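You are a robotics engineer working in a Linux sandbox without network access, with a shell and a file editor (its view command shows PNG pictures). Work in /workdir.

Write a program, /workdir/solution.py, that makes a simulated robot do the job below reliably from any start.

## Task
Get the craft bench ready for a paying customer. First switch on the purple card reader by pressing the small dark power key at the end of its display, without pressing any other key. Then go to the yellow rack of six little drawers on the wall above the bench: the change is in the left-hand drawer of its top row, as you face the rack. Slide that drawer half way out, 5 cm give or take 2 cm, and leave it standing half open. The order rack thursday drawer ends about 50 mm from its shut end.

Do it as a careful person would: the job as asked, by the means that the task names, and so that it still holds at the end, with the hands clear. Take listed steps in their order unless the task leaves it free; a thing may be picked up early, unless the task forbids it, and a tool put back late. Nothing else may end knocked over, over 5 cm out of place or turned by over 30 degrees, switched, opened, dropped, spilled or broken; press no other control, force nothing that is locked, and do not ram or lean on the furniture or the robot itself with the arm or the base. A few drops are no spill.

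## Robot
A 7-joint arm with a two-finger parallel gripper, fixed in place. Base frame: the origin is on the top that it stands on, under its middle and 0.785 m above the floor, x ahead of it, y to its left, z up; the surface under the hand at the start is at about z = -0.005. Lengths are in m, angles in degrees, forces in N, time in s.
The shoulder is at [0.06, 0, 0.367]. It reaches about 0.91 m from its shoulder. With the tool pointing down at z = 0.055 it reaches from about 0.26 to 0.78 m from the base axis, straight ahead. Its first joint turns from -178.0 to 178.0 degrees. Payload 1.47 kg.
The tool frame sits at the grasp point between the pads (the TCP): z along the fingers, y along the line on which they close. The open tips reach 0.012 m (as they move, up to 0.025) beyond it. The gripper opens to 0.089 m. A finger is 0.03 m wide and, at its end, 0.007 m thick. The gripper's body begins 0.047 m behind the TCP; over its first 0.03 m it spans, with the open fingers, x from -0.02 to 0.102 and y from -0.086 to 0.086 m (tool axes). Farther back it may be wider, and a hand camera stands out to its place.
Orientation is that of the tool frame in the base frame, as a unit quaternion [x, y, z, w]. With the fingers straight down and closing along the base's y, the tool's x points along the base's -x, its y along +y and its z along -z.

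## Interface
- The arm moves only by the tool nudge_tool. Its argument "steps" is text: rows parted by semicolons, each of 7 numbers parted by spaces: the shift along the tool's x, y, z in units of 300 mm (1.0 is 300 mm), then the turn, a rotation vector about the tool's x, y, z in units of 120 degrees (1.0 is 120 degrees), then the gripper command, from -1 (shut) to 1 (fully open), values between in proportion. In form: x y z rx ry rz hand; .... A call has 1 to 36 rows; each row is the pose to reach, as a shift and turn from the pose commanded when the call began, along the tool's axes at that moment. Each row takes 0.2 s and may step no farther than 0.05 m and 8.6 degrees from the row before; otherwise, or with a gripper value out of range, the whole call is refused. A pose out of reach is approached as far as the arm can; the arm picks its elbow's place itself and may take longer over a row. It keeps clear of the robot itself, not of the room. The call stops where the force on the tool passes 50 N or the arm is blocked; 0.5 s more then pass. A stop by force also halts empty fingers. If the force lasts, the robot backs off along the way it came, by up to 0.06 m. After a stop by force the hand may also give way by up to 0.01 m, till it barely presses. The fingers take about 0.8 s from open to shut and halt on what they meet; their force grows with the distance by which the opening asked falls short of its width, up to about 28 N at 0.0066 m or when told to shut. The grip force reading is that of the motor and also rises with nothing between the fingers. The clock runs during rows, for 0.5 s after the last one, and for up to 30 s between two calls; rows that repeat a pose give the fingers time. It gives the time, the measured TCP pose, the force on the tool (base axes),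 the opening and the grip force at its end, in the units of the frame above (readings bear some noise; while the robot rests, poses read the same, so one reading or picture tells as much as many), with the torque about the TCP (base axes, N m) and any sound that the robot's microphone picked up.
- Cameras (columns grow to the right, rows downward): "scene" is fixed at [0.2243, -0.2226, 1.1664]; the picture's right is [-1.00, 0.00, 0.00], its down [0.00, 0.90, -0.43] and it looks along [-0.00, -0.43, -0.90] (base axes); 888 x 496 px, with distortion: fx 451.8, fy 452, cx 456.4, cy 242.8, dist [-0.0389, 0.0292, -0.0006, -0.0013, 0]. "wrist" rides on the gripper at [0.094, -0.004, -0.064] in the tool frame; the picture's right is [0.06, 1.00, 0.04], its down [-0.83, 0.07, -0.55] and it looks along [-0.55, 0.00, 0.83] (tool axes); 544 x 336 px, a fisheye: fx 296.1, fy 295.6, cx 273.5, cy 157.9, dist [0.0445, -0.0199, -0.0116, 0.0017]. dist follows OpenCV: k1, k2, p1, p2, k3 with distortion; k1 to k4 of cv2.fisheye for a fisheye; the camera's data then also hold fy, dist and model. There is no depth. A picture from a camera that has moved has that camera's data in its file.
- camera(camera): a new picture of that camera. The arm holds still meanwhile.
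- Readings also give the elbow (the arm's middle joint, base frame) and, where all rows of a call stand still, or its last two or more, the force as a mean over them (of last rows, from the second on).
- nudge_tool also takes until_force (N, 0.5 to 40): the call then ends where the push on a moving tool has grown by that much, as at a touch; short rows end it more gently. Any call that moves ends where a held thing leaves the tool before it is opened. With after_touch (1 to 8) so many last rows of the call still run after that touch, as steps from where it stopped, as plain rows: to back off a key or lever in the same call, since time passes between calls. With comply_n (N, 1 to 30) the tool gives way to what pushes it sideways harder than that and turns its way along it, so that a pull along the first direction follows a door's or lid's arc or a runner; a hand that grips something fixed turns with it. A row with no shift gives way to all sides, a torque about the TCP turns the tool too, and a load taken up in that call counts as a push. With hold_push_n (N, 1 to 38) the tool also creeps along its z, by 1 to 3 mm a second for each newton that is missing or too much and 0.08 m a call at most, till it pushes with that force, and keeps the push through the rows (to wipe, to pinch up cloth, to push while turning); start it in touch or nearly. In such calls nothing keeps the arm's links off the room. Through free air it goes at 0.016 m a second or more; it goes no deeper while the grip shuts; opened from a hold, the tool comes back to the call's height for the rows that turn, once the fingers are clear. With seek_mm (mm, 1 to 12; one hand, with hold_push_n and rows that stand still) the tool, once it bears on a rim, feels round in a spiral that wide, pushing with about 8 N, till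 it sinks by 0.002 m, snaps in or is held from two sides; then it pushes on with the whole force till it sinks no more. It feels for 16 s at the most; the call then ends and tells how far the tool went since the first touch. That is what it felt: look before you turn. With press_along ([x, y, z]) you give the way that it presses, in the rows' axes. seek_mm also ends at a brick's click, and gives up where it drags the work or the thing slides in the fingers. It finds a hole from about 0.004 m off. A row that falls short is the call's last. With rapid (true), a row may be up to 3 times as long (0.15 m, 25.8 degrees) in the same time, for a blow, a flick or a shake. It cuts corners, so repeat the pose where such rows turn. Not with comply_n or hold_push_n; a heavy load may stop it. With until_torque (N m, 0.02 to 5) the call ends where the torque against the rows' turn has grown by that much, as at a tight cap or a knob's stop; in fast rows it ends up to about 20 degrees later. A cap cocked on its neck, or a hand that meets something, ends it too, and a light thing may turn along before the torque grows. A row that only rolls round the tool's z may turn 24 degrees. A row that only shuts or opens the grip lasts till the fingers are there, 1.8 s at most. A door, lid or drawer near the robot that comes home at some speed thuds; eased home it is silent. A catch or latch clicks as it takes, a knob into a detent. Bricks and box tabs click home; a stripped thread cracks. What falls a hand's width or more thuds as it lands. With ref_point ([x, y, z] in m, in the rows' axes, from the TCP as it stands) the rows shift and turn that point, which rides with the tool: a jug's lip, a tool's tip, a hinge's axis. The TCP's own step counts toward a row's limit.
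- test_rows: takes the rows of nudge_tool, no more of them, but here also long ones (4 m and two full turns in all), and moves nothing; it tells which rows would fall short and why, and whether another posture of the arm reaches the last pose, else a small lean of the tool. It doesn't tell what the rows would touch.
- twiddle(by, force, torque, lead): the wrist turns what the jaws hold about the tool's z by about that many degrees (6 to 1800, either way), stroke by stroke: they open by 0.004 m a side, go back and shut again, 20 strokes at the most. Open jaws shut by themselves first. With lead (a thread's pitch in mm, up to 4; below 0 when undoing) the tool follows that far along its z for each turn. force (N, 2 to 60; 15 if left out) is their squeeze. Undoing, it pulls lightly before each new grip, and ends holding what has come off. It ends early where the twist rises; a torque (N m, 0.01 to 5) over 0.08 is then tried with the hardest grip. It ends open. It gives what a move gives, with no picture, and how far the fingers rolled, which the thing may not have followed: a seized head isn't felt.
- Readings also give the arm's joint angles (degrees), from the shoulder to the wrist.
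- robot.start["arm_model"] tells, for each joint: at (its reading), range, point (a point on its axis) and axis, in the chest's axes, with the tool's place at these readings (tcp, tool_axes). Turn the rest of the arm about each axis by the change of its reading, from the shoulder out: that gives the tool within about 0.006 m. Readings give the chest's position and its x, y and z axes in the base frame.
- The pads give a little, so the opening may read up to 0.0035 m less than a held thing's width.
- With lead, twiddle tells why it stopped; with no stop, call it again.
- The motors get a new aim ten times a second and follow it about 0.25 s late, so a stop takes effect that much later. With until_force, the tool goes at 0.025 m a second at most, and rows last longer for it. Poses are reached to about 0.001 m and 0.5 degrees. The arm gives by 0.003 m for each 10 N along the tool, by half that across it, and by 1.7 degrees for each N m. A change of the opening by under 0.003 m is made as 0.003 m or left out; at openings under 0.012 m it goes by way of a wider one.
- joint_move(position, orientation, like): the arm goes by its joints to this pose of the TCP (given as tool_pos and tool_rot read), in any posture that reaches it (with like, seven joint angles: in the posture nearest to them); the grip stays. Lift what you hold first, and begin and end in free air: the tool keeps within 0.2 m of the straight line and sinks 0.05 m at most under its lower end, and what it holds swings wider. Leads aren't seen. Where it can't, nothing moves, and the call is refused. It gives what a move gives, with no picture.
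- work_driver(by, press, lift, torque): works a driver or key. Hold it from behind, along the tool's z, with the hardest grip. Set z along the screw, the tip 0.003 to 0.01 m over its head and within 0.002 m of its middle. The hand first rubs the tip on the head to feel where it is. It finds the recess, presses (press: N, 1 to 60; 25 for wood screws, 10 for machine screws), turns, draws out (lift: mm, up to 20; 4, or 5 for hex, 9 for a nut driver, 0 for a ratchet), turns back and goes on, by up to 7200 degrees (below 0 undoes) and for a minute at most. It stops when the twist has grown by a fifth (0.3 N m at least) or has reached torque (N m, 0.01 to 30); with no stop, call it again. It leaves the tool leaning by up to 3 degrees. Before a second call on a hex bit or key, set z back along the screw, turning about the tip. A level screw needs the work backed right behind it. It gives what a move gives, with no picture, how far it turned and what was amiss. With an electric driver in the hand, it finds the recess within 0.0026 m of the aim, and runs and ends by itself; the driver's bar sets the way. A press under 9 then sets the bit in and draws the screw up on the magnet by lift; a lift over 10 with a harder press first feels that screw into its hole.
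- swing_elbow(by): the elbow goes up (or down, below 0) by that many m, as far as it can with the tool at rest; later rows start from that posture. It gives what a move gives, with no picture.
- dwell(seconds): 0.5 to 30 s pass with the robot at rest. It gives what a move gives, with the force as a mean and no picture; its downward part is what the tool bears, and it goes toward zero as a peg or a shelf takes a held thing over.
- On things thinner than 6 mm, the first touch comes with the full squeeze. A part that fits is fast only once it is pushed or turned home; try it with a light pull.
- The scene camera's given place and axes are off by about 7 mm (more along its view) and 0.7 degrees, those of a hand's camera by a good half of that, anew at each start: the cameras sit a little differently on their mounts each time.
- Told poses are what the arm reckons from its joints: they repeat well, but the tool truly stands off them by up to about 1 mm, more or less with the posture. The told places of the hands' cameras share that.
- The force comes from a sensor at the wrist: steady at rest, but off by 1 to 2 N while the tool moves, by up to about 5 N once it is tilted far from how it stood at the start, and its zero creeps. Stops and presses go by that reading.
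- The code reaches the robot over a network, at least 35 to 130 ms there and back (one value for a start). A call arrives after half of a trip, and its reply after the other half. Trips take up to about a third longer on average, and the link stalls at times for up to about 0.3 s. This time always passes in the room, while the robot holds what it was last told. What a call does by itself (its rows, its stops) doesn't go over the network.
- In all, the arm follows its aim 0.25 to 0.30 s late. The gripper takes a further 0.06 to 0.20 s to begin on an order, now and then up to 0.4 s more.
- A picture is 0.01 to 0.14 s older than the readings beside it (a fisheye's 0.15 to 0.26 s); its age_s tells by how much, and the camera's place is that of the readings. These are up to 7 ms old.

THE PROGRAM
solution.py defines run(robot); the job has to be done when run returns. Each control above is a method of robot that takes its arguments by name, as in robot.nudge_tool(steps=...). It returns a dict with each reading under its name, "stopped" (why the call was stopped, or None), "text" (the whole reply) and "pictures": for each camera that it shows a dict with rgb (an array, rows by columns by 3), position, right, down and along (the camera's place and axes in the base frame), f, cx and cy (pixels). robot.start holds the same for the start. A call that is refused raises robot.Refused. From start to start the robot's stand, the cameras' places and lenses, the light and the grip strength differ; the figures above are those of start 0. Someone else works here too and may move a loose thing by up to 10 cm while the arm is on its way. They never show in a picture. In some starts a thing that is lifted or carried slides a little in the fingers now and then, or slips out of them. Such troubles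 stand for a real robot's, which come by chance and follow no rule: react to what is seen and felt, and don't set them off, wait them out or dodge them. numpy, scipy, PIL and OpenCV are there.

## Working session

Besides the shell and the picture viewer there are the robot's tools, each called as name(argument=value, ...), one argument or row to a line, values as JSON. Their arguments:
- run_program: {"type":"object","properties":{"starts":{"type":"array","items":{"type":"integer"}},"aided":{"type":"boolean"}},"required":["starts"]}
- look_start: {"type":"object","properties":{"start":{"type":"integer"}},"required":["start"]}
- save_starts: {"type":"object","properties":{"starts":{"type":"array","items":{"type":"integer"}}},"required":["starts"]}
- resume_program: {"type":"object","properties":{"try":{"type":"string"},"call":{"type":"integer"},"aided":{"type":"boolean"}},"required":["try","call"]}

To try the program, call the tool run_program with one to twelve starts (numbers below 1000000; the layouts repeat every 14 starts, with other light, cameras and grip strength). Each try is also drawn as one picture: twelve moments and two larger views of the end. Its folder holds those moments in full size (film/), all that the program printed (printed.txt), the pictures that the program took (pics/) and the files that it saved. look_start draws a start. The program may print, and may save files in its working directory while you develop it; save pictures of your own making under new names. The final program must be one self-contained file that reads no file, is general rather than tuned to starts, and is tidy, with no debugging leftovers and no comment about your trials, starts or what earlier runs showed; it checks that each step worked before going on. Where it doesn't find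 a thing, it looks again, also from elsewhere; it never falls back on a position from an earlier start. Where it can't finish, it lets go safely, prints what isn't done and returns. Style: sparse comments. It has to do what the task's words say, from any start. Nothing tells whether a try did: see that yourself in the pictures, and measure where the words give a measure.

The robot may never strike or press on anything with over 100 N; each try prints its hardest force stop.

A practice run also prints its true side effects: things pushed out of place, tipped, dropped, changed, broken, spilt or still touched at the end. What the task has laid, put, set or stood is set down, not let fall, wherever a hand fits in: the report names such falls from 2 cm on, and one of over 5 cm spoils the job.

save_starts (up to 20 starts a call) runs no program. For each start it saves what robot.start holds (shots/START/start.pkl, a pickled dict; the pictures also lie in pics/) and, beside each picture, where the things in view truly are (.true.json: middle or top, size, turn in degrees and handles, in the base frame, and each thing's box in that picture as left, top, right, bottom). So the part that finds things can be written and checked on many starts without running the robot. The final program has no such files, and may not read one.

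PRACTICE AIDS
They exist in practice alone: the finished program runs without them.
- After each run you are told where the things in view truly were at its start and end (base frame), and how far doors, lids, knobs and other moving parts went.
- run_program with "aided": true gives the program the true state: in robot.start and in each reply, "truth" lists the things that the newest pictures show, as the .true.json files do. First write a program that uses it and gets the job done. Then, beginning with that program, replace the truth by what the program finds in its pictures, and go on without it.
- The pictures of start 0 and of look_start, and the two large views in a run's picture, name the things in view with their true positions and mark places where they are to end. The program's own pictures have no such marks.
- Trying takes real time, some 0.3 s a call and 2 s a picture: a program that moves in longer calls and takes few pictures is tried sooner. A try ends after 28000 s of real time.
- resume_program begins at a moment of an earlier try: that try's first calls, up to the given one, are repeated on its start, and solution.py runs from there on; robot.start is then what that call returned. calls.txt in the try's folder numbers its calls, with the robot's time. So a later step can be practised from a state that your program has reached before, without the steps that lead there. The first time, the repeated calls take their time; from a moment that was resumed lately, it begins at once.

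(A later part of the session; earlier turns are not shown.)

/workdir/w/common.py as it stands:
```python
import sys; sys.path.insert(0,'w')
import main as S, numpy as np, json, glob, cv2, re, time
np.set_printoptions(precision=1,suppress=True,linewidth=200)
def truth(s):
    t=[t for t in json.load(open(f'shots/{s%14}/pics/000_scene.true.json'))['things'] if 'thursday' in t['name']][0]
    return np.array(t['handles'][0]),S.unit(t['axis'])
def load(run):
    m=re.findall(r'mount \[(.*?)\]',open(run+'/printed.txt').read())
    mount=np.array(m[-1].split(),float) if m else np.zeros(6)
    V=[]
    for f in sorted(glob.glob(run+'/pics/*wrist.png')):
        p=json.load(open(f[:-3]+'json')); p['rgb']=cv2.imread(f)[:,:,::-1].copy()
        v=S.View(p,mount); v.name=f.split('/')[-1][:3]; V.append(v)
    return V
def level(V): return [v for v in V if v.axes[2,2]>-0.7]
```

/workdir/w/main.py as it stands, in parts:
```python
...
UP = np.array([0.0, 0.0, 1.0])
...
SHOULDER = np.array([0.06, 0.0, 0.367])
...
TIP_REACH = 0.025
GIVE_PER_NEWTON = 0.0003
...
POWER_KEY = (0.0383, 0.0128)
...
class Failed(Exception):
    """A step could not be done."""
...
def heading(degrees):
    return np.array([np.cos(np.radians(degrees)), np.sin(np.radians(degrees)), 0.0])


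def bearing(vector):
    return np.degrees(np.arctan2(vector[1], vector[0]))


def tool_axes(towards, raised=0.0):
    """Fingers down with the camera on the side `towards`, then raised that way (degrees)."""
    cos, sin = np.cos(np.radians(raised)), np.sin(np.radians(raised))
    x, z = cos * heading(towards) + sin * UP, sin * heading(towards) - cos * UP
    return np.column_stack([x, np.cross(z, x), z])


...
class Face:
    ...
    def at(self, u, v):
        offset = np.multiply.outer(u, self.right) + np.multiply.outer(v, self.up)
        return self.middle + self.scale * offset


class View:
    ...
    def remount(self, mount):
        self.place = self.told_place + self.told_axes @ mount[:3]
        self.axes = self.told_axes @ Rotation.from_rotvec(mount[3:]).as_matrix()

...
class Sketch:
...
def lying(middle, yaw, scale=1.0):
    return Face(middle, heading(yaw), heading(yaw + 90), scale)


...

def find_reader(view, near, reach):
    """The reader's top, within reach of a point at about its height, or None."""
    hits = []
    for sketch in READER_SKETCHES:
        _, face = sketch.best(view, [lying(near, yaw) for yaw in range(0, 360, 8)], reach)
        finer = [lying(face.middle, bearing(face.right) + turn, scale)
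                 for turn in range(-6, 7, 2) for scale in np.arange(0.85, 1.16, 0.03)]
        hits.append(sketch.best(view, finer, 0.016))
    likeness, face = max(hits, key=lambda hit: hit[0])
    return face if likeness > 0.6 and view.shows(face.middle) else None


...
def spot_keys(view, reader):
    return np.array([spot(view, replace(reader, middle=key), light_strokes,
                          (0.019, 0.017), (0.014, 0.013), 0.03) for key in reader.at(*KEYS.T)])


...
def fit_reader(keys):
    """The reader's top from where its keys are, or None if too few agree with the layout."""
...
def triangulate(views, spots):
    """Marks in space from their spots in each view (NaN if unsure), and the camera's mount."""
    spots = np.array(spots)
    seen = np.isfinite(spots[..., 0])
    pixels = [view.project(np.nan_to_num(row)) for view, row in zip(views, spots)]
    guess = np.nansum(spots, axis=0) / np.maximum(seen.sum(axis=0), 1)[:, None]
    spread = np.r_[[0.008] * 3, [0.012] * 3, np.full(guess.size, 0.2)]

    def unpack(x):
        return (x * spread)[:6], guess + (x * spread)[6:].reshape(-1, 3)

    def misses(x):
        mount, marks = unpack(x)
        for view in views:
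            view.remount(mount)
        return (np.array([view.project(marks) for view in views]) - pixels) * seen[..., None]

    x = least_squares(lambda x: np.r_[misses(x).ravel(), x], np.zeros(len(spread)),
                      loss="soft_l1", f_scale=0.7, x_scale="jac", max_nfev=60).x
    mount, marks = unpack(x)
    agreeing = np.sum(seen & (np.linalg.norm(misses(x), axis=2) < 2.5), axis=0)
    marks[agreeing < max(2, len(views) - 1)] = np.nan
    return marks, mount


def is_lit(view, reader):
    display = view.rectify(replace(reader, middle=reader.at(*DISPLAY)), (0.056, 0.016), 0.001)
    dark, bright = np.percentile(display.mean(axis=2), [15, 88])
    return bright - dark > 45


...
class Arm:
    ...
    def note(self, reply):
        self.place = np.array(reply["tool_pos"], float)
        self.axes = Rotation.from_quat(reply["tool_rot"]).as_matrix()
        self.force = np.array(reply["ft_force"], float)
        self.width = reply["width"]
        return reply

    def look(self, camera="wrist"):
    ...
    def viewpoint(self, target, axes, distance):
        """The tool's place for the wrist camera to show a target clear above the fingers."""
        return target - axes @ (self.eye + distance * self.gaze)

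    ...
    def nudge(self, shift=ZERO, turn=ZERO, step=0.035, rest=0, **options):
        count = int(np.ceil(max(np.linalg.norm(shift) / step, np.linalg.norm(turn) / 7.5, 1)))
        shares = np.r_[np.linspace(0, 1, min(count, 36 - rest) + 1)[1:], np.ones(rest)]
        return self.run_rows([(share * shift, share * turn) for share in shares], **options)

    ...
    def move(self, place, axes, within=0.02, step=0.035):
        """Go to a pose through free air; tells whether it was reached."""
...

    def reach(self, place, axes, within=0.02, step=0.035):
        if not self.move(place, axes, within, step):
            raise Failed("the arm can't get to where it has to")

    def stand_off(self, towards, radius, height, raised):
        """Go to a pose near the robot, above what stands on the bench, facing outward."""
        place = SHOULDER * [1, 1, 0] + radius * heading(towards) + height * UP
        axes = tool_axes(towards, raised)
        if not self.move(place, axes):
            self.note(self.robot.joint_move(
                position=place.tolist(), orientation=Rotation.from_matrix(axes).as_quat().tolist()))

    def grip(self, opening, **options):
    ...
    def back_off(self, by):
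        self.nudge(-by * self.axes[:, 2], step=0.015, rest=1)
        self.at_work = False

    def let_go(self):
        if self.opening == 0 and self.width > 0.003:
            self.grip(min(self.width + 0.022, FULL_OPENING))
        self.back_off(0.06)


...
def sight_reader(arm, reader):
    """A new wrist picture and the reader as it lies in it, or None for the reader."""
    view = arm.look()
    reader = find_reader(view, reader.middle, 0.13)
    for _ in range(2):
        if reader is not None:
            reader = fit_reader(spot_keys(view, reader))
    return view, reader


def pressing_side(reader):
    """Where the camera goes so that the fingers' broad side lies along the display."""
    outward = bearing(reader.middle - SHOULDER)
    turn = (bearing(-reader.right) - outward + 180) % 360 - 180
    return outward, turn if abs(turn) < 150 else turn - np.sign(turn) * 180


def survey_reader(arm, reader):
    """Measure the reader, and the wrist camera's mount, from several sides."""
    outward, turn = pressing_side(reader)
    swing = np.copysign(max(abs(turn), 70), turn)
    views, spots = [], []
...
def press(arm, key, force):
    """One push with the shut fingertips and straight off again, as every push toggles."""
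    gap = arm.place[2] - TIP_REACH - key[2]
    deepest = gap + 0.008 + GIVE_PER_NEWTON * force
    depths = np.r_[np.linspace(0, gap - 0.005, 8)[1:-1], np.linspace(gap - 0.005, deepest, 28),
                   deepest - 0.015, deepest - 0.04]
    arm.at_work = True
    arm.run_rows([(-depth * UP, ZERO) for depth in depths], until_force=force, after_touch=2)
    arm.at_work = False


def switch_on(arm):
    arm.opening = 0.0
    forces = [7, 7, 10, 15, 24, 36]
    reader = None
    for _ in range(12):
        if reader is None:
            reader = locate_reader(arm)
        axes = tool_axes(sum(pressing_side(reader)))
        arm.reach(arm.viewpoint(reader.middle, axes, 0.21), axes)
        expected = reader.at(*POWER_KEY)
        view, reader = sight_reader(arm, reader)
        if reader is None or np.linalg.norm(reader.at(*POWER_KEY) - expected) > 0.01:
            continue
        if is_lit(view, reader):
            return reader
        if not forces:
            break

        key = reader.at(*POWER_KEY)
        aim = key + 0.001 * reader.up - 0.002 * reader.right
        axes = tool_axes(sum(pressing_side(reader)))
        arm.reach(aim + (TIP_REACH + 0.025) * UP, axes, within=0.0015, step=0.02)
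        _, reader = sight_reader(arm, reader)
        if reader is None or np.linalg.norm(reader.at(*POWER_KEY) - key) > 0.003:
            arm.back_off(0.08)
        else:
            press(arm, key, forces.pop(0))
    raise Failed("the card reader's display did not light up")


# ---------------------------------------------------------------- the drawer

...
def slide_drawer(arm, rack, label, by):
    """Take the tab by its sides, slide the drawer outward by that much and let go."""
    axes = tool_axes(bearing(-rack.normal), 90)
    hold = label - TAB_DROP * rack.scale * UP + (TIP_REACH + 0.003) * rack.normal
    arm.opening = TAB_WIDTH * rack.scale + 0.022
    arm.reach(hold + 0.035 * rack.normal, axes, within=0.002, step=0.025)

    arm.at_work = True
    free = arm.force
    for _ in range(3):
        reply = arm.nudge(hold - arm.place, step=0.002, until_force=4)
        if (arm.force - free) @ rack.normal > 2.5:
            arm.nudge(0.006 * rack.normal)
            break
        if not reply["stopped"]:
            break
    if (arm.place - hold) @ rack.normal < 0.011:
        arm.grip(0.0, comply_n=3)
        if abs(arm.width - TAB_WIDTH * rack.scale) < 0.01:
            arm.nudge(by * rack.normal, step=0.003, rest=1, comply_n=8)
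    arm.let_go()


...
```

View /workdir/w/sheet.png

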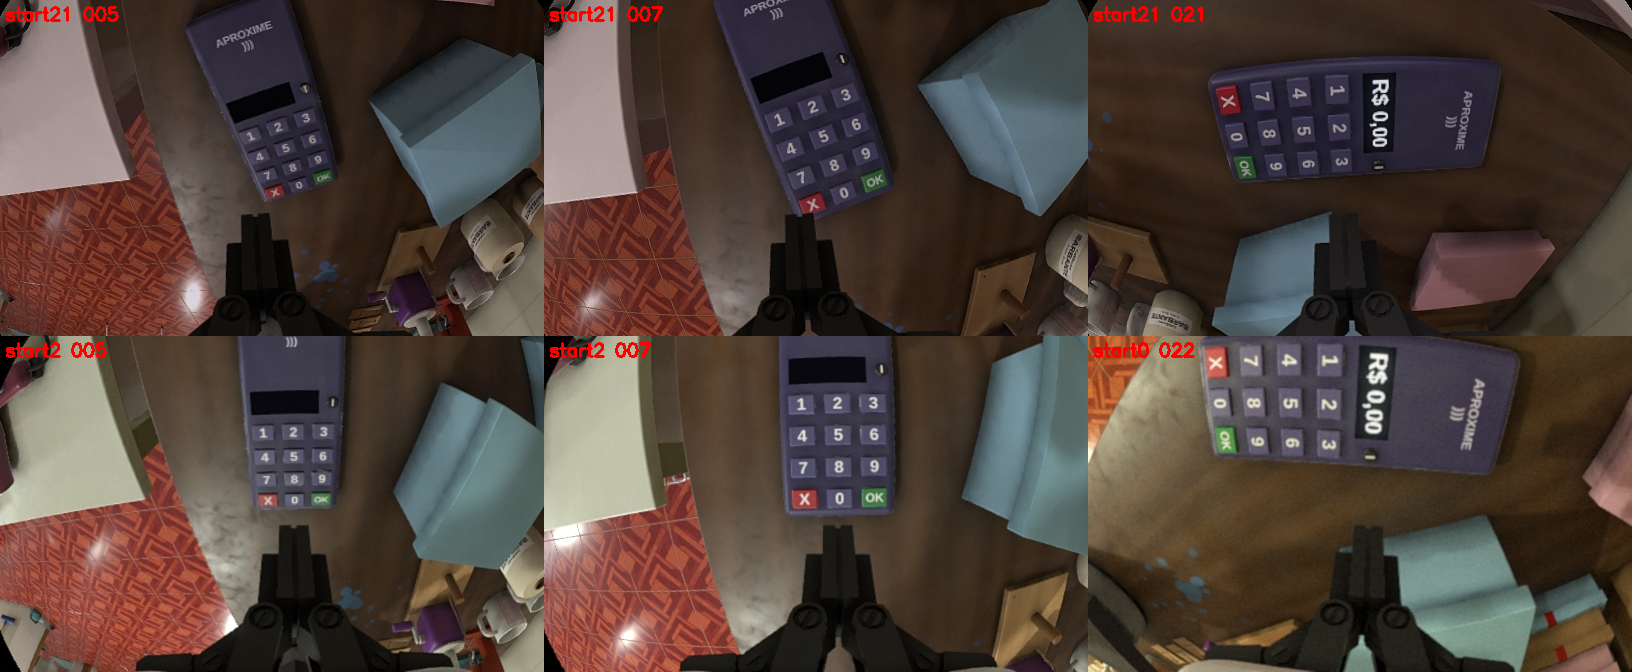

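```bash
cd /workdir && python - <<'EOF'
s=open('w/main.py').read()
def rep(a,b):
    global s
    assert s.count(a)==1,a
    s=s.replace(a,b)
rep("return bright - dark > 45","return bright - dark > 90")
rep('def find_reader(view, near, reach):','def find_reader(view, near, reach, least=0.6):')
rep("return face if likeness > 0.6 and","return face if likeness > least and")
rep("find_reader(view, reader.middle, 0.13)","find_reader(view, reader.middle, 0.13, least=0.45)")
rep('''    agreeing = np.sum(seen & (np.linalg.norm(misses(x), axis=2) < 2.5), axis=0)
    marks[agreeing < max(2, len(views) - 1)] = np.nan
''','''    worst = np.linalg.norm(misses(x), axis=2).max(axis=0)
    marks[(worst > 2.5) | (seen.sum(axis=0) < 3)] = np.nan
''')
rep('''    gap = arm.place[2] - TIP_REACH - key[2]
    deepest = gap + 0.008 + GIVE_PER_NEWTON * force
    depths = np.r_[np.linspace(0, gap - 0.005, 8)[1:-1], np.linspace(gap - 0.005, deepest, 28),
                   deepest - 0.015, deepest - 0.04]
''','''    gap = arm.place[2] - TIP_REACH - key[2]
    deepest = gap + 0.008 + GIVE_PER_NEWTON * force
    depths = np.r_[np.linspace(0, deepest, 29)[1:], deepest - 0.015, deepest - 0.04]
''')
open('w/main.py','w').write(s)
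EOF
cat > w/t7.py <<'EOF'
from common import *
np.set_printoptions(precision=1)
for run in sorted(glob.glob('runs/008_*')+glob.glob('runs/012_*')):
    T=open(run+'/printed.txt').read()
    rs=re.findall(r'sight_reader mid \[(.*?)\] yaw (\S+) s (\S+)',T)
    V=load(run)[1:5]
    for v in V: v.remount(np.zeros(6))
    sp=[S.spot_keys(v,S.lying(np.array(m.split(),float),float(y),float(s))) for v,(m,y,s) in zip(V,rs)]
    k0,m0=S.triangulate(V,sp); r0=S.fit_reader(k0)
    out=[]
    for first in (1,2,3):
        for d in (0.006,0.015,0.04):
            worst=0
            for ang in range(0,360,45):
                for v in V: v.remount(np.zeros(6))
                q=[x+(d*S.heading(ang) if i<first else 0) for i,x in enumerate(sp)]
                k,m=S.triangulate(V,q); r=S.fit_reader(k)
                if r is not None and np.linalg.norm(m[:3])<0.02 and np.linalg.norm(m[3:])<0.04:
                    worst=max(worst,np.linalg.norm(r.at(*S.POWER_KEY)-r0.at(*S.POWER_KEY)))
            out.append(round(worst*1000,1))
    print(run,np.isfinite(k0[:,0]).sum(),m0*1000,*out)
EOF
python w/t7.py
```

```text
runs/008_start0 13 [ 0.   6.2 -7.4  5.3  1.2 -1.4] 0 0 0 6.3 0 0 0 0 0
runs/008_start1 12 [ 4.1  2.7  1.9  1.1 -0.1  3.5] 0 0 0 0 0 0 0 0 0
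runs/008_start2 13 [ 2.3  5.4  0.3 -2.2  0.4  7.2] 0 0 0 3.8 0 0 10.1 0 0
runs/008_start3 13 [ 0.3  5.8 -1.9 -0.6 -0.4  8.2] 0 0 0 0 0 0 0 0 0
runs/008_start5 13 [ 1.6  0.4 -2.8  0.6 12.8  1.3] 0 0 0 0 0 0 0 0 0
runs/008_start6 13 [ 1.6 -1.5 -0.1 -2.3 -0.5 -9.4] 0 0 0 5.8 0 0 11.8 0 0
runs/012_start10 13 [ 2.2  4.4 -1.2  2.3  4.8  1.8] 0 0 0 9.4 0 0 12.4 0 0
runs/012_start11 13 [ 1.3  1.5  5.8 -1.3  5.  -1.6] 0 0 0 0 0 0 0 0 0
runs/012_start12 13 [-2.1  1.   4.8  2.7  3.1 -1.8] 0 0 0 7.8 0 0 8.5 0 0
runs/012_start21 13 [-1.1 -4.3 -2.4  7.5 -3.1 -1.5] 0 0 0 11.9 0 0 8.3 0 0
runs/012_start22 12 [  1.6  -2.6  -1.  -15.  -13.1   0.6] 0 0 0 11.6 0 0 11.1 0 0
runs/012_start9 13 [-0.5  1.   4.8 -3.9 -2.6  2.4] 0 0 0 0 0 0 6.7 0 0
```

View /workdir/runs/012_start12/film.png

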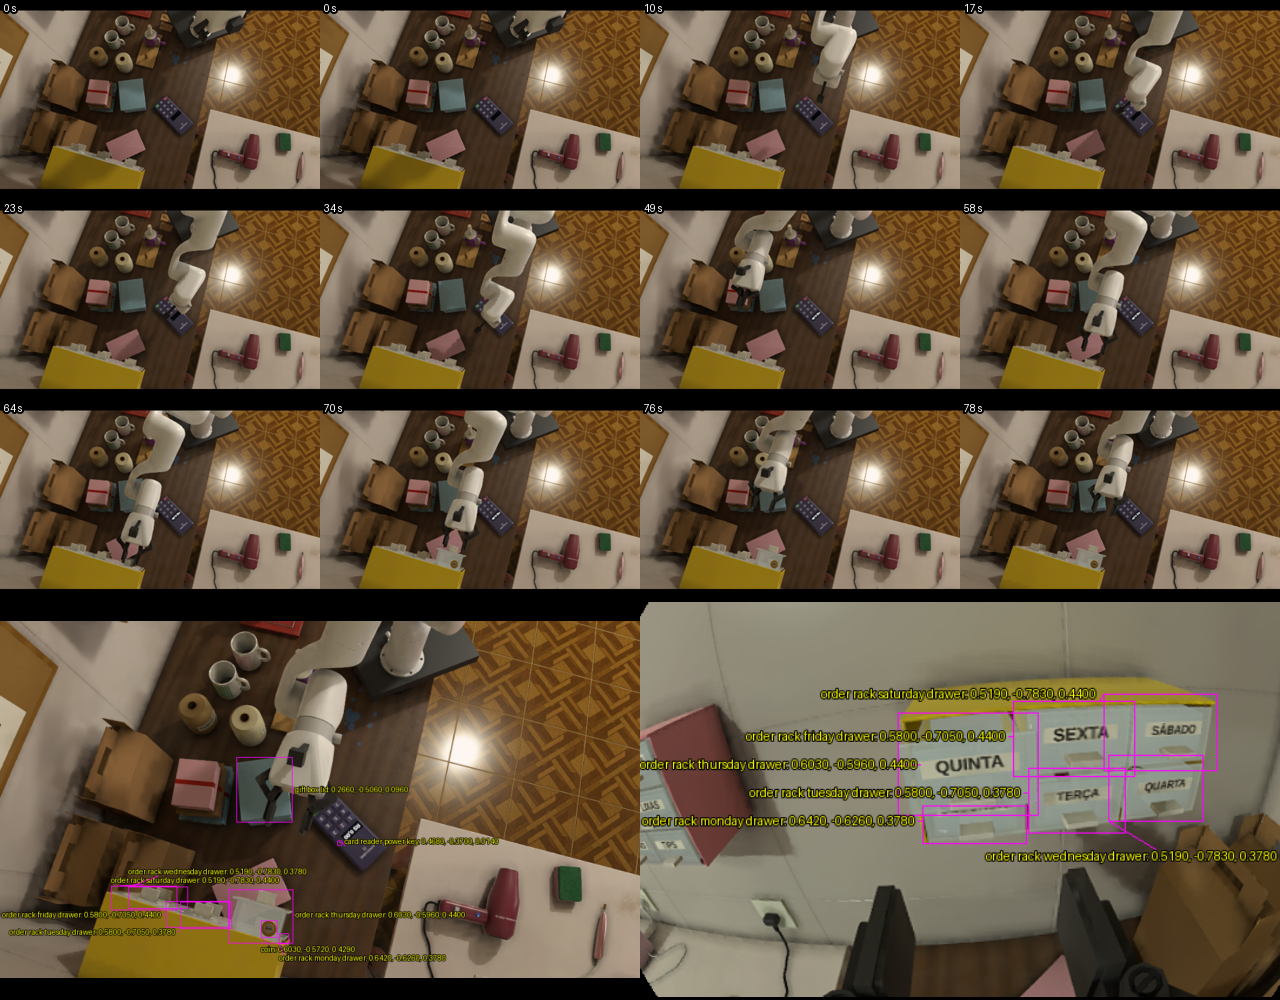

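```bash
cd /workdir && cat > w/exp.py <<'EOF'

_run = run
_loc = locate_reader
def locate_reader(arm):
    r = _loc(arm)
    return replace(r, middle=r.middle + [0.06, 0.07, 0])
class Proxy:
    def __init__(self, robot, start): self._r, self.start = robot, start
    def __getattr__(self, n): return getattr(self._r, n)
def run(robot):
    arm = Arm(Proxy(robot, robot.camera(camera="wrist"))); arm.opening = 0.0
    arm.nudge(-0.038 * arm.axes[:, 2], step=0.003, rest=1, comply_n=8)
    arm.let_go(); arm.back_off(0.08)
    arm.stand_off(-60, 0.42, 0.5, 0)
    arm.stand_off(-95, 0.38, 0.57, 0)
    Arm.note = _on
    _run(Proxy(robot, robot.camera(camera="wrist")))
EOF
cat w/main.py w/dbg.py w/exp.py > solution.py; sed -n 26,33p runs/012_start12/calls.txt
```

```text
26 52.5 s camera
27 57.7 s nudge_tool
28 61.9 s nudge_tool
29 63.9 s nudge_tool
30 68.2 s nudge_tool
31 70.2 s nudge_tool
32 72.0 s nudge_tool
33 74.1 s nudge_tool
```

resume_program(
  try="012_start12",
  call=30,
)

```text
start 12: the program crashed; ended at 68 s after 1 calls; force stops 0; side effects: order rack d4 is still touched; picture: runs/013_start12/film.png
truly, at the start (base frame, m): card reader power key middle [0.468, -0.37, 0.014], slid to -0.0 (shut 0.0, open 0.002); order rack thursday drawer middle [0.642, -0.626, 0.44], slid to 0.0 (shut 0.0, open 0.101)
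truly, at the end (base frame, m): card reader power key middle [0.468, -0.37, 0.014], slid to -0.0 (shut 0.0, open 0.002); order rack thursday drawer middle [0.603, -0.596, 0.44], slid to 0.0489 (shut 0.0, open 0.101); coin middle [0.603, -0.572, 0.429], turned -38.0 degrees; order rack monday drawer middle [0.642, -0.626, 0.378], slid to 0.0 (shut 0.0, open 0.101); order rack friday drawer middle [0.58, -0.705, 0.44], slid to 0.0 (shut 0.0, open 0.101); order rack tuesday drawer middle [0.58, -0.705, 0.378], slid to 0.0 (shut 0.0, open 0.101); order rack saturday drawer middle [0.519, -0.783, 0.44], slid to 0.0 (shut 0.0, open 0.101); order rack wednesday drawer middle [0.519, -0.783, 0.378], slid to 0.0 (shut 0.0, open 0.101); gift box lid middle [0.501, -0.644, 0.026], turned 92.0 degrees; gift box lid middle [0.266, -0.506, 0.096], turned 164.0 degrees; nail art rack file drawer middle [0.901, -0.296, 0.42], slid to 0.0 (shut 0.0, open 0.101); nail art rack cotton drawer middle [0.901, -0.296, 0.482], slid to 0.0 (shut 0.0, open 0.101); nail art rack tip drawer middle [0.901, -0.296, 0.358], slid to 0.0 (shut 0.0, open 0.101)
truly, parts that move: card reader power key slides from 0 (shut) to 2 (open) mm: -0 at the start, -0 to -0 on the way, -0 at the end; order rack thursday drawer slides from 0 (shut) to 101 (open) mm: 0 at the start, 0 to 48.9 on the way, 48.9 at the end; card reader four key slides from 0 (shut) to 2 (open) mm: -0 at the start, -0 to -0 on the way, -0 at the end; card reader one key slides from 0 (shut) to 2 (open) mm: -0 at the start, -0 to -0 on the way, -0 at the end; card reader seven key slides from 0 (shut) to 2 (open) mm: -0 at the start, -0 to -0 on the way, -0 at the end; card reader cancel key slides from 0 (shut) to 2 (open) mm: -0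 at the start, -0 to -0 on the way, -0 at the end; card reader five key slides from 0 (shut) to 2 (open) mm: -0 at the start, -0 to -0 on the way, -0 at the end; card reader two key slides from 0 (shut) to 2 (open) mm: -0 at the start, -0 to -0 on the way, -0 at the end
Traceback (most recent call last):
  File "solution.py", line 703, in run
    arm = Arm(Proxy(robot, robot.camera(camera="wrist"))); arm.opening = 0.0
  File "solution.py", line 378, in __init__
    self.note(robot.start)
    ~~~~~~~~~^^^^^^^^^^^^^
  File "solution.py", line 690, in _note
    print('   t', r['t'], r['tool_pos'], 'F', r['ft_force'], 'w', r['width'], 'q', [round(x) for x in r['joint angles']], str(r['stopped'])[:70], r.get('heard'), [l for l in r['text'].split('\n') if 'reach' in l])
                  ~^^^^^
KeyError: 't'
```

```bash
cd /workdir && sed -i 's/Proxy(robot, robot.camera(camera="wrist"))/Proxy(robot, {**robot.dwell(seconds=0.5), "pictures": robot.camera(camera="wrist")["pictures"]})/' w/exp.py && cat w/main.py w/dbg.py w/exp.py > solution.py && python -m py_compile solution.py
```

```text
(no output)
```

resume_program(
  try="012_start12",
  call=30,
)

```text
start 12: the program ran to its end; ended at 116 s after 25 calls; force stops 0; side effects: none; picture: runs/014_start12/film.png
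truly, at the start (base frame, m): card reader power key middle [0.468, -0.37, 0.014], slid to -0.0 (shut 0.0, open 0.002); order rack thursday drawer middle [0.642, -0.626, 0.44], slid to 0.0 (shut 0.0, open 0.101)
truly, at the end (base frame, m): card reader power key middle [0.468, -0.37, 0.014], slid to -0.0 (shut 0.0, open 0.002); order rack thursday drawer middle [0.574, -0.573, 0.44], slid to 0.0867 (shut 0.0, open 0.101); card reader one key middle [0.416, -0.317, 0.014], slid to -0.0 (shut 0.0, open 0.002); card reader two key middle [0.427, -0.345, 0.014], slid to -0.0 (shut 0.0, open 0.002); card reader middle [0.442, -0.339, 0.003], turned -70.0 degrees; card reader three key middle [0.437, -0.373, 0.014], slid to -0.0 (shut 0.0, open 0.002); card reader four key middle [0.391, -0.326, 0.014], slid to -0.0 (shut 0.0, open 0.002); card reader five key middle [0.402, -0.354, 0.014], slid to -0.0 (shut 0.0, open 0.002); card reader six key middle [0.412, -0.382, 0.014], slid to -0.0 (shut 0.0, open 0.002); card reader seven key middle [0.366, -0.336, 0.014], slid to -0.0 (shut 0.0, open 0.002); card reader eight key middle [0.376, -0.364, 0.014], slid to -0.0 (shut 0.0, open 0.002); card reader nine key middle [0.387, -0.392, 0.014], slid to -0.0 (shut 0.0, open 0.002); card reader cancel key middle [0.341, -0.345, 0.014], slid to -0.0 (shut 0.0, open 0.002); card reader zero key middle [0.351, -0.373, 0.014], slid to -0.0 (shut 0.0, open 0.002); card reader ok key middle [0.361, -0.401, 0.014], slid to -0.0 (shut 0.0, open 0.002); gift box lid middle [0.266, -0.506, 0.096], turned 164.0 degrees
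truly, parts that move: card reader power key slides from 0 (shut) to 2 (open) mm: -0 at the start, -0 to -0 on the way, -0 at the end; order rack thursday drawer slides from 0 (shut) to 101 (open) mm: 0 at the start, 0 to 86.7 on the way, 86.7 at the end; order rack monday drawer slides from 0 (shut) to 101 (open) mm: 0 at the start, 0 to 0 on the way, 0 at the end; order rack friday drawer slides from 0 (shut) to 101 (open) mm: 0 at the start, 0 to 0 on the way, 0 at the end; order rack tuesday drawer slides from 0 (shut) to 101 (open) mm: 0 at the start, 0 to 0 on the way, 0 at the end; order rack saturday drawer slides from 0 (shut) to 101 (open) mm: 0 at the start, 0 to 0 on the way, 0 at the end; order rack wednesday drawer slides from 0 (shut) to 101 (open) mm: 0 at the start, 0 to 0 on the way, 0 at the end; nail art rack file drawer slides from 0 (shut) to 101 (open) mm: 0 at the start, 0 to 0 on the way, 0 at the end
   t 69.2 [0.5369, -0.5439, 0.4354] F [-0.6, -1.9, 0.7] w 0.032 q [-56, 35, -1, 105, -25, -53, 16] None None []
   t 72.8 [0.507, -0.5204, 0.4355] F [1.7, -0.2, 0.3] w 0.032 q [-56, 30, -2, 115, -24, -57, 15] None None []
   t 74.8 [0.5066, -0.5205, 0.4352] F [-0.2, 1.0, 0.5] w 0.0544 q [-56, 30, -2, 115, -24, -57, 15] None None []
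   t 76.7 [0.4593, -0.4838, 0.4356] F [-0.4, 0.7, 0.5] w 0.0544 q [-57, 22, -4, 128, -26, -63, 14] None None []
   t 78.7 [0.396, -0.4345, 0.4352] F [-0.5, 0.5, 0.4] w 0.0544 q [-60, 12, -7, 144, -31, -70, 13] None None []
   t 82.9 [0.2703, -0.3634, 0.4996] F [0.0, -0.3, -0.3] w 0.0544 q [11, -21, -56, 98, -17, 94, 15] None None []
   t 85.6 [0.0267, -0.3781, 0.5704] F [0.2, -0.3, -0.5] w 0.0544 q [-10, -33, -53, 88, -28, 111, 27] None None []
find_reader mid [ 0.4502 -0.3267  0.02  ] yaw -70.00 s 1.000 [0.6, 0.6, 0.72, 0.75] [4.9s]
find_reader mid [ 0.4463 -0.3406  0.02  ] yaw -70.00 s 1.000 [0.46, 0.54, 0.68, 0.75] [0.6s]
sight_reader mid [ 0.4439 -0.3415  0.02  ] yaw -69.42 s 1.000 key [ 0.4693 -0.3728  0.02  ] [0.7s]
find_reader mid [ 0.4424 -0.3377  0.02  ] yaw -68.00 s 1.000 [0.42, 0.44, 0.75, 0.81] [0.7s]
sight_reader mid [ 0.4428 -0.34    0.02  ] yaw -69.39 s 1.005 key [ 0.4684 -0.3715  0.02  ] [0.7s]
find_reader mid [ 0.4451 -0.3351  0.02  ] yaw -68.00 s 1.000 [0.35, 0.37, 0.7, 0.75] [0.6s]
sight_reader mid [ 0.4458 -0.3382  0.02  ] yaw -69.50 s 1.004 key [ 0.4713 -0.3697  0.02  ] [0.6s]
find_reader mid [ 0.4445 -0.3344  0.02  ] yaw -70.00 s 1.000 [0.36, 0.37, 0.69, 0.78] [0.5s]
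sight_reader mid [ 0.4434 -0.3363  0.02  ] yaw -69.45 s 1.005 key [ 0.469  -0.3678  0.02  ] [0.5s]
triangulate ok 13 seen [13 13 13 13] [0.1s]
survey_reader mid [ 0.443  -0.3389  0.0158] yaw -69.58 s 0.996 key [ 0.4682 -0.3702  0.0158] mount [-0.0001  0.0001  0.0066  0.0006 -0.0042  0.0016] [2.8s]
find_reader mid [ 0.444  -0.3343  0.0158] yaw -68.00 s 1.000 [0.44, 0.46, 0.7, 0.77] [0.6s]
sight_reader mid [ 0.4432 -0.3397  0.0158] yaw -69.71 s 1.002 key [ 0.4686 -0.3713  0.0158] [0.6s]
Not done: switching on the card reader and opening the drawer half way (the arm can't get to where it has to).
```

```bash
cd /workdir && sed -i '/Arm.note = _on/d' w/exp.py && cat w/main.py w/dbg.py w/exp.py > solution.py
```

```text
(no output)
```

resume_program(
  try="012_start12",
  call=30,
)

```text
start 12: the program ran to its end; ended at 157 s after 45 calls; force stops 0; side effects: none; picture: runs/015_start12/film.png
truly, at the start (base frame, m): card reader power key middle [0.468, -0.37, 0.014], slid to -0.0 (shut 0.0, open 0.002); order rack thursday drawer middle [0.642, -0.626, 0.44], slid to 0.0 (shut 0.0, open 0.101)
truly, at the end (base frame, m): card reader power key middle [0.468, -0.37, 0.014], slid to -0.0 (shut 0.0, open 0.002); order rack thursday drawer middle [0.601, -0.594, 0.44], slid to 0.0516 (shut 0.0, open 0.101); coin middle [0.601, -0.571, 0.429], turned -38.0 degrees; order rack monday drawer middle [0.642, -0.626, 0.378], slid to 0.0 (shut 0.0, open 0.101); order rack friday drawer middle [0.58, -0.705, 0.44], slid to 0.0 (shut 0.0, open 0.101); order rack tuesday drawer middle [0.58, -0.705, 0.378], slid to 0.0 (shut 0.0, open 0.101); order rack saturday drawer middle [0.519, -0.783, 0.44], slid to 0.0 (shut 0.0, open 0.101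); order rack wednesday drawer middle [0.519, -0.783, 0.378], slid to 0.0 (shut 0.0, open 0.101); gift box lid middle [0.266, -0.506, 0.096], turned 164.0 degrees
truly, parts that move: card reader power key slides from 0 (shut) to 2 (open) mm: -0 at the start, -0 to -0 on the way, -0 at the end; order rack thursday drawer slides from 0 (shut) to 101 (open) mm: 0 at the start, 0 to 86.8 on the way, 51.6 at the end; order rack monday drawer slides from 0 (shut) to 101 (open) mm: 0 at the start, 0 to 0 on the way, 0 at the end; order rack friday drawer slides from 0 (shut) to 101 (open) mm: 0 at the start, 0 to 0 on the way, 0 at the end; order rack tuesday drawer slides from 0 (shut) to 101 (open) mm: 0 at the start, 0 to 0 on the way, 0 at the end; order rack saturday drawer slides from 0 (shut) to 101 (open) mm: 0 at the start, 0 to 0 on the way, 0 at the end; order rack wednesday drawer slides from 0 (shut) to 101 (open) mm: 0 at the start, 0 to 0 on the way, 0 at the end; nail art rack file drawer slides from 0 (shut) to 101 (open) mm: 0 at the start, 0 to 0 on the way, 0 at the end
 q [-14, 28, -20, 110, 14, 44, -153] None None []
find_reader mid [ 0.4417 -0.3391  0.0179] yaw -70.00 s 1.000 [0.44, 0.46, 0.71, 0.76] [0.6s]
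sight_reader mid [ 0.4422 -0.3399  0.0179] yaw -69.78 s 1.008 key [ 0.4676 -0.3717  0.0179] [0.6s]
   t 116.7 [0.4312, -0.3116, 0.1596] F [-0.1, 0.0, -0.4] w 0.0 q [16, 33, -59, 122, 40, 47, 2] None None []
find_reader mid [ 0.4422 -0.3399  0.0179] yaw -70.00 s 1.000 [0.41, 0.41, 0.69, 0.74] [0.6s]
sight_reader mid [ 0.4427 -0.3391  0.0179] yaw -69.46 s 1.005 key [ 0.4682 -0.3706  0.0179] [0.6s]
is_lit True [0.0s]
   t 119.4 [0.3969, -0.2986, 0.2993] F [0.2, -0.3, 0.2] w 0.0 q [59, 10, -103, 124, 11, 59, -8] None None []
   t 122.9 [0.4353, -0.3317, 0.5496] F [-0.4, 1.0, 0.5] w 0.0 q [87, 45, -134, 140, 149, 26, -120] None None []
find_rack mid [ 0.5379 -0.6864  0.4215] yaw -128.00 s 1.000 [0.6, 0.61, 0.6] [3.8s]
   t 129.6 [0.3498, -0.6029, 0.4525] F [-0.1, 0.6, 0.4] w 0.0 q [64, -16, -133, 113, 126, 40, -147] None None []
   t 131.3 [0.3954, -0.5429, 0.4525] F [-0.6, 0.7, 0.4] w 0.0 q [65, -7, -128, 121, 138, 41, -152] None None []
   t 133.1 [0.4419, -0.4838, 0.4524] F [-0.3, 0.6, 0.5] w 0.0 q [66, 2, -123, 127, 150, 41, -155] None None []
survey_rack mid [ 0.5347 -0.6686  0.4273] yaw -128.17 s 0.997 [0.65] [2.8s]
locate_drawer label [ 0.5282 -0.5371  0.459 ] out 0.0863 [0.3s]
   t 137.7 [0.4783, -0.4984, 0.4372] F [0.4, 0.8, 0.3] w 0.0548 q [73, -11, -125, 120, 156, 36, -169] None None []
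   t 141.9 [0.5066, -0.5198, 0.4376] F [-0.1, 0.8, 0.6] w 0.0548 q [85, -18, -134, 111, 157, 33, -174] None None []
   t 144.2 [0.5065, -0.5201, 0.4376] F [-0.1, 0.2, 0.6] w 0.032 q [85, -18, -134, 111, 157, 33, -174] None None []
   t 147.6 [0.5344, -0.542, 0.4376] F [-1.9, 1.2, 0.7] w 0.032 q [93, -24, -139, 102, 158, 30, -176] None None []
   t 149.6 [0.5345, -0.542, 0.4376] F [-0.2, 0.8, 0.2] w 0.0544 q [96, -23, -142, 102, 159, 30, -176] None None []
   t 151.5 [0.4885, -0.505, 0.4371] F [0.3, 0.5, 0.3] w 0.0544 q [88, -11, -140, 117, 157, 36, -168] None None []
   t 153.5 [0.3455, -0.5856, 0.4583] F [-0.1, 0.6, 0.2] w 0.0544 q [76, -9, -148, 117, 128, 45, -144] None None []
   t 155.2 [0.3932, -0.5253, 0.4578] F [-0.4, 0.5, 0.1] w 0.0544 q [78, -1, -142, 125, 140, 43, -149] None None []
   t 156.9 [0.4391, -0.4666, 0.4588] F [-0.7, 0.8, 0.1] w 0.0544 q [80, 6, -136, 130, 152, 41, -153] None None []
locate_drawer label [ 0.5562 -0.5586  0.4595] out 0.0511 [0.3s]
Done: the card reader is on and the drawer stands 51 mm out.
```

```bash
cd /workdir && grep '   t ' runs/015_start12/printed.txt | sed -n 8,20p | cut -c1-220; echo; sed -n 1,60p runs/014_start12/calls.txt | tail -8; python - <<'EOF'
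import numpy as np
for mid,yaw in (([0.503,-0.2689],-69.58),([0.4432,-0.3397],-69.71),([0.4502,-0.3267],-70)):
    out=np.degrees(np.arctan2(mid[1],mid[0]-.06)); print(round((yaw+180-out+180)%360-180,1))
EOF
```

```text
   t 86.8 [0.0275, -0.3782, 0.5703] F [0.3, 0.2, -0.2] w 0.0544 q [-14, -30, -52, 88, -25, 109, 24] None None []
   t 95.2 [0.3826, -0.2689, 0.3308] F [0.1, -0.5, -0.1] w 0.0 q [14, -16, -50, 127, -14, 64, 11] None None []
   t 97.0 [0.4194, -0.3306, 0.2375] F [0.2, 0.1, -0.2] w 0.0 q [10, 17, -55, 120, 17, 52, -15] None None []
   t 99.6 [0.3564, -0.296, 0.1689] F [0.1, 0.1, 0.0] w 0.0 q [12, 3, -50, 155, 39, 2, -37] None None []
   t 103.5 [0.3959, -0.3654, 0.1698] F [0.2, 0.2, -0.3] w 0.0 q [-9, 23, -40, 121, 22, 43, -98] None None []
   t 107.5 [0.4313, -0.3733, 0.1709] F [0.2, 0.1, -0.1] w 0.0 q [-22, 25, -24, 115, 15, 43, -166] None None []
   t 110.1 [0.5141, -0.2976, 0.1579] F [0.3, 0.3, 0.0] w 0.0 q [-14, 28, -20, 110, 14, 44, -153] None None []
   t 116.7 [0.4312, -0.3116, 0.1596] F [-0.1, 0.0, -0.4] w 0.0 q [16, 33, -59, 122, 40, 47, 2] None None []
   t 119.4 [0.3969, -0.2986, 0.2993] F [0.2, -0.3, 0.2] w 0.0 q [59, 10, -103, 124, 11, 59, -8] None None []
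   t 122.9 [0.4353, -0.3317, 0.5496] F [-0.4, 1.0, 0.5] w 0.0 q [87, 45, -134, 140, 149, 26, -120] None None []
   t 129.6 [0.3498, -0.6029, 0.4525] F [-0.1, 0.6, 0.4] w 0.0 q [64, -16, -133, 113, 126, 40, -147] None None []
   t 131.3 [0.3954, -0.5429, 0.4525] F [-0.6, 0.7, 0.4] w 0.0 q [65, -7, -128, 121, 138, 41, -152] None None []
   t 133.1 [0.4419, -0.4838, 0.4524] F [-0.3, 0.6, 0.5] w 0.0 q [66, 2, -123, 127, 150, 41, -155] None None []

48 104.0 s camera
49 107.9 s nudge_tool
50 107.9 s camera
51 110.5 s nudge_tool
52 110.5 s camera
53 114.0 s nudge_tool
54 114.8 s nudge_tool
55 115.7 s nudge_tool
141.7
151.8
149.9
```

```bash
cd /workdir && python - <<'EOF'
s=open('w/main.py').read()
def rep(a,b):
    global s
    assert s.count(a)==1,a
    s=s.replace(a,b)
rep('''def pressing_side(reader):
    """Where the camera goes so that the fingers' broad side lies along the display."""
    outward = bearing(reader.middle - SHOULDER)
    turn = (bearing(-reader.right) - outward + 180) % 360 - 180
    return outward, turn if abs(turn) < 150 else turn - np.sign(turn) * 180


def survey_reader(arm, reader):
    """Measure the reader, and the wrist camera's mount, from several sides."""
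    outward, turn = pressing_side(reader)
''','''def pressing_axes(arm, reader):
    """Fingers down with their broad side along the display, by the lesser turn of the wrist."""
    side = np.copysign(1, reader.right @ arm.axes[:, 0])
    return tool_axes(bearing(side * reader.right))


def survey_reader(arm, reader):
    """Measure the reader, and the wrist camera's mount, from several sides."""
    outward = bearing(reader.middle - SHOULDER)
    # The swing brings the hand's bulk over the reader, if the wrist turns that far.
    turn = (bearing(-reader.right) - outward + 180) % 360 - 180
    if abs(turn) > 135:
        turn -= np.copysign(180, turn)
''')
a=s.index('def switch_on(arm):'); b=s.index('# ---------------------------------------------------------------- the drawer')
s=s[:a]+'''def has_stayed(reader, key, within):
    return reader is not None and np.linalg.norm(reader.at(*POWER_KEY) - key) < within


def switch_on(arm):
    arm.opening = 0.0
    forces = [7, 7, 10, 15, 24, 36]
    reader = None
    for _ in range(12):
        reader = reader or locate_reader(arm)
        key, axes = reader.at(*POWER_KEY), pressing_axes(arm, reader)
        arm.move(arm.viewpoint(reader.middle, axes, 0.21), axes)
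        view, reader = sight_reader(arm, reader)
        if not has_stayed(reader, key, 0.01):
            continue
        if is_lit(view, reader):
            return reader
        if not forces:
            break

        key, axes = reader.at(*POWER_KEY), pressing_axes(arm, reader)
        aim = key + 0.001 * reader.up - 0.002 * reader.right
        poised = arm.move(aim + (TIP_REACH + 0.025) * UP, axes, within=0.0015, step=0.02)
        reader = sight_reader(arm, reader)[1] if poised else None
        if has_stayed(reader, key, 0.003):
            press(arm, key, forces.pop(0))
        else:
            arm.back_off(0.08)
    raise Failed("the card reader's display did not light up")


'''+s[b:]
rep('''        self.width = reply["width"]
''','''        self.width = reply["width"]
        self.swivel = reply["joint angles"][2]
''')
rep('''        if not self.move(place, axes):
            self.note(self.robot.joint_move(
                position=place.tolist(), orientation=Rotation.from_matrix(axes).as_quat().tolist()))
''','''        if not self.move(place, axes) or abs(self.swivel) > 60:
            elbow_up = [float(towards), 0, 0, 130, 0, 55 - raised, 0]
            self.note(self.robot.joint_move(
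                position=place.tolist(), orientation=Rotation.from_matrix(axes).as_quat().tolist(),
                like=elbow_up))
''')
rep('''    def reach(self, place, axes, within=0.02, step=0.035):
        if not self.move(place, axes, within, step):
            raise Failed("the arm can't get to where it has to")

''','')
rep('''    arm.reach(hold + 0.035 * rack.normal, axes, within=0.002, step=0.025)
''','''    if not arm.move(hold + 0.035 * rack.normal, axes, within=0.003, step=0.025):
        raise Failed("the drawer is out of reach")
''')
open('w/main.py','w').write(s)
EOF
cat w/main.py w/dbg.py w/exp.py > solution.py; python -m py_compile solution.py; grep -n "\.reach(" w/main.py
```

```text
(no output)
```

resume_program(
  try="012_start12",
  call=30,
)

```text
start 12: the program ran to its end; ended at 151 s after 46 calls; force stops 0; side effects: none; picture: runs/016_start12/film.png
truly, at the start (base frame, m): card reader power key middle [0.468, -0.37, 0.014], slid to -0.0 (shut 0.0, open 0.002); order rack thursday drawer middle [0.642, -0.626, 0.44], slid to 0.0 (shut 0.0, open 0.101)
truly, at the end (base frame, m): card reader power key middle [0.468, -0.37, 0.014], slid to -0.0 (shut 0.0, open 0.002); order rack thursday drawer middle [0.603, -0.595, 0.44], slid to 0.05 (shut 0.0, open 0.101); coin middle [0.602, -0.572, 0.429], turned -38.0 degrees; order rack monday drawer middle [0.642, -0.626, 0.378], slid to 0.0 (shut 0.0, open 0.101); order rack friday drawer middle [0.58, -0.705, 0.44], slid to 0.0 (shut 0.0, open 0.101); order rack tuesday drawer middle [0.58, -0.705, 0.378], slid to 0.0 (shut 0.0, open 0.101); order rack saturday drawer middle [0.519, -0.783, 0.44], slid to 0.0 (shut 0.0, open 0.101); order rack wednesday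 drawer middle [0.519, -0.783, 0.378], slid to 0.0 (shut 0.0, open 0.101); gift box lid middle [0.266, -0.506, 0.096], turned 164.0 degrees
truly, parts that move: card reader power key slides from 0 (shut) to 2 (open) mm: -0 at the start, -0 to -0 on the way, -0 at the end; order rack thursday drawer slides from 0 (shut) to 101 (open) mm: 0 at the start, 0 to 86.8 on the way, 50 at the end; order rack monday drawer slides from 0 (shut) to 101 (open) mm: 0 at the start, 0 to 0 on the way, 0 at the end; order rack friday drawer slides from 0 (shut) to 101 (open) mm: 0 at the start, 0 to 0 on the way, 0 at the end; order rack tuesday drawer slides from 0 (shut) to 101 (open) mm: 0 at the start, 0 to 0 on the way, 0 at the end; order rack saturday drawer slides from 0 (shut) to 101 (open) mm: 0 at the start, 0 to 0 on the way, 0 at the end; order rack wednesday drawer slides from 0 (shut) to 101 (open) mm: 0 at the start, 0 to 0 on the way, 0 at the end; nail art rack file drawer slides from 0 (shut) to 101 (open) mm: 0 at the start, 0 to 0 on the way, 0 at the end
378  0.0172] yaw -70.00 s 1.000 [0.43, 0.43, 0.74, 0.76] [0.4s]
sight_reader mid [ 0.4422 -0.3396  0.0172] yaw -69.62 s 0.999 key [ 0.4675 -0.3711  0.0172] [0.4s]
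   t 110.6 [0.4311, -0.3106, 0.1571] F [0.2, -0.1, 0.0] w 0.0 q [9, 28, -51, 124, 32, 43, 7] None None []
find_reader mid [ 0.4422 -0.3396  0.0172] yaw -70.00 s 0.970 [0.41, 0.41, 0.7, 0.75] [0.6s]
sight_reader mid [ 0.442  -0.3386  0.0172] yaw -69.40 s 1.004 key [ 0.4676 -0.3701  0.0172] [0.6s]
is_lit True [0.0s]
   t 113.3 [0.3967, -0.2988, 0.3004] F [0.4, 0.2, -0.3] w 0.0 q [23, -4, -64, 124, -4, 59, 3] None None []
   t 115.4 [0.3967, -0.2984, 0.3003] F [0.1, 0.0, -0.2] w 0.0 q [-37, -2, -4, 124, 0, 58, 0] None None []
   t 118.8 [0.4348, -0.332, 0.5497] F [-0.3, 0.2, 0.2] w 0.0 q [-44, -18, 2, 154, -1, -45, 1] None None []
find_rack mid [ 0.5364 -0.6792  0.4233] yaw -127.78 s 1.000 [0.6, 0.62, 0.55] [3.2s]
   t 124.9 [0.3468, -0.596, 0.4535] F [-0.4, 0.8, 0.5] w 0.0 q [-64, 33, -23, 106, -49, -68, 40] None None []
   t 126.7 [0.3939, -0.5367, 0.4545] F [-0.3, 0.8, 0.1] w 0.0 q [-56, 24, -21, 120, -41, -66, 30] None None []
   t 128.4 [0.4394, -0.4783, 0.4538] F [-0.5, 0.6, 0.1] w 0.0 q [-47, 18, -18, 130, -30, -64, 21] None None []
survey_rack mid [ 0.5364 -0.6706  0.4254] yaw -127.95 s 1.000 [0.63] [2.1s]
locate_drawer label [ 0.5299 -0.5382  0.4572] out 0.0866 [0.3s]
   t 132.3 [0.4804, -0.4989, 0.4356] F [-0.2, 0.8, 0.1] w 0.0548 q [-46, 26, -16, 122, -25, -63, 20] None None []
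   t 136.5 [0.5078, -0.521, 0.436] F [-0.4, 0.3, 0.4] w 0.0548 q [-46, 31, -15, 114, -25, -59, 22] None None []
   t 138.7 [0.5078, -0.5208, 0.436] F [0.9, 1.5, 0.7] w 0.032 q [-46, 31, -15, 114, -24, -59, 22] None None []
   t 142.2 [0.5367, -0.5439, 0.4358] F [0.1, 2.1, 0.6] w 0.032 q [-46, 36, -14, 104, -25, -55, 24] None None []
   t 144.2 [0.5367, -0.5439, 0.4357] F [0.1, 0.9, 0.0] w 0.0544 q [-46, 36, -14, 104, -25, -55, 24] None None []
   t 145.8 [0.4886, -0.5071, 0.4361] F [-0.3, 0.9, -0.2] w 0.0544 q [-46, 28, -16, 119, -26, -62, 21] None None []
   t 147.9 [0.3481, -0.5883, 0.4555] F [-0.2, 0.4, 0.4] w 0.0544 q [-65, 32, -21, 108, -49, -68, 39] None None []
   t 149.6 [0.3944, -0.5273, 0.4565] F [-0.7, 0.8, 0.5] w 0.0544 q [-56, 23, -20, 122, -40, -66, 28] None None []
   t 151.3 [0.4395, -0.4692, 0.4562] F [-0.3, 0.2, 0.0] w 0.0544 q [-47, 17, -17, 132, -29, -64, 19] None None []
locate_drawer label [ 0.5593 -0.5605  0.4575] out 0.0497 [0.2s]
Done: the card reader is on and the drawer stands 50 mm out.
```

```bash
cd /workdir && cp w/main.py solution.py && (python -m pyflakes solution.py 2>&1 | head; awk 'length>100' solution.py | wc -l; wc -l solution.py)
```

```text
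python3.13: No module named pyflakes
0
664 solution.py
```

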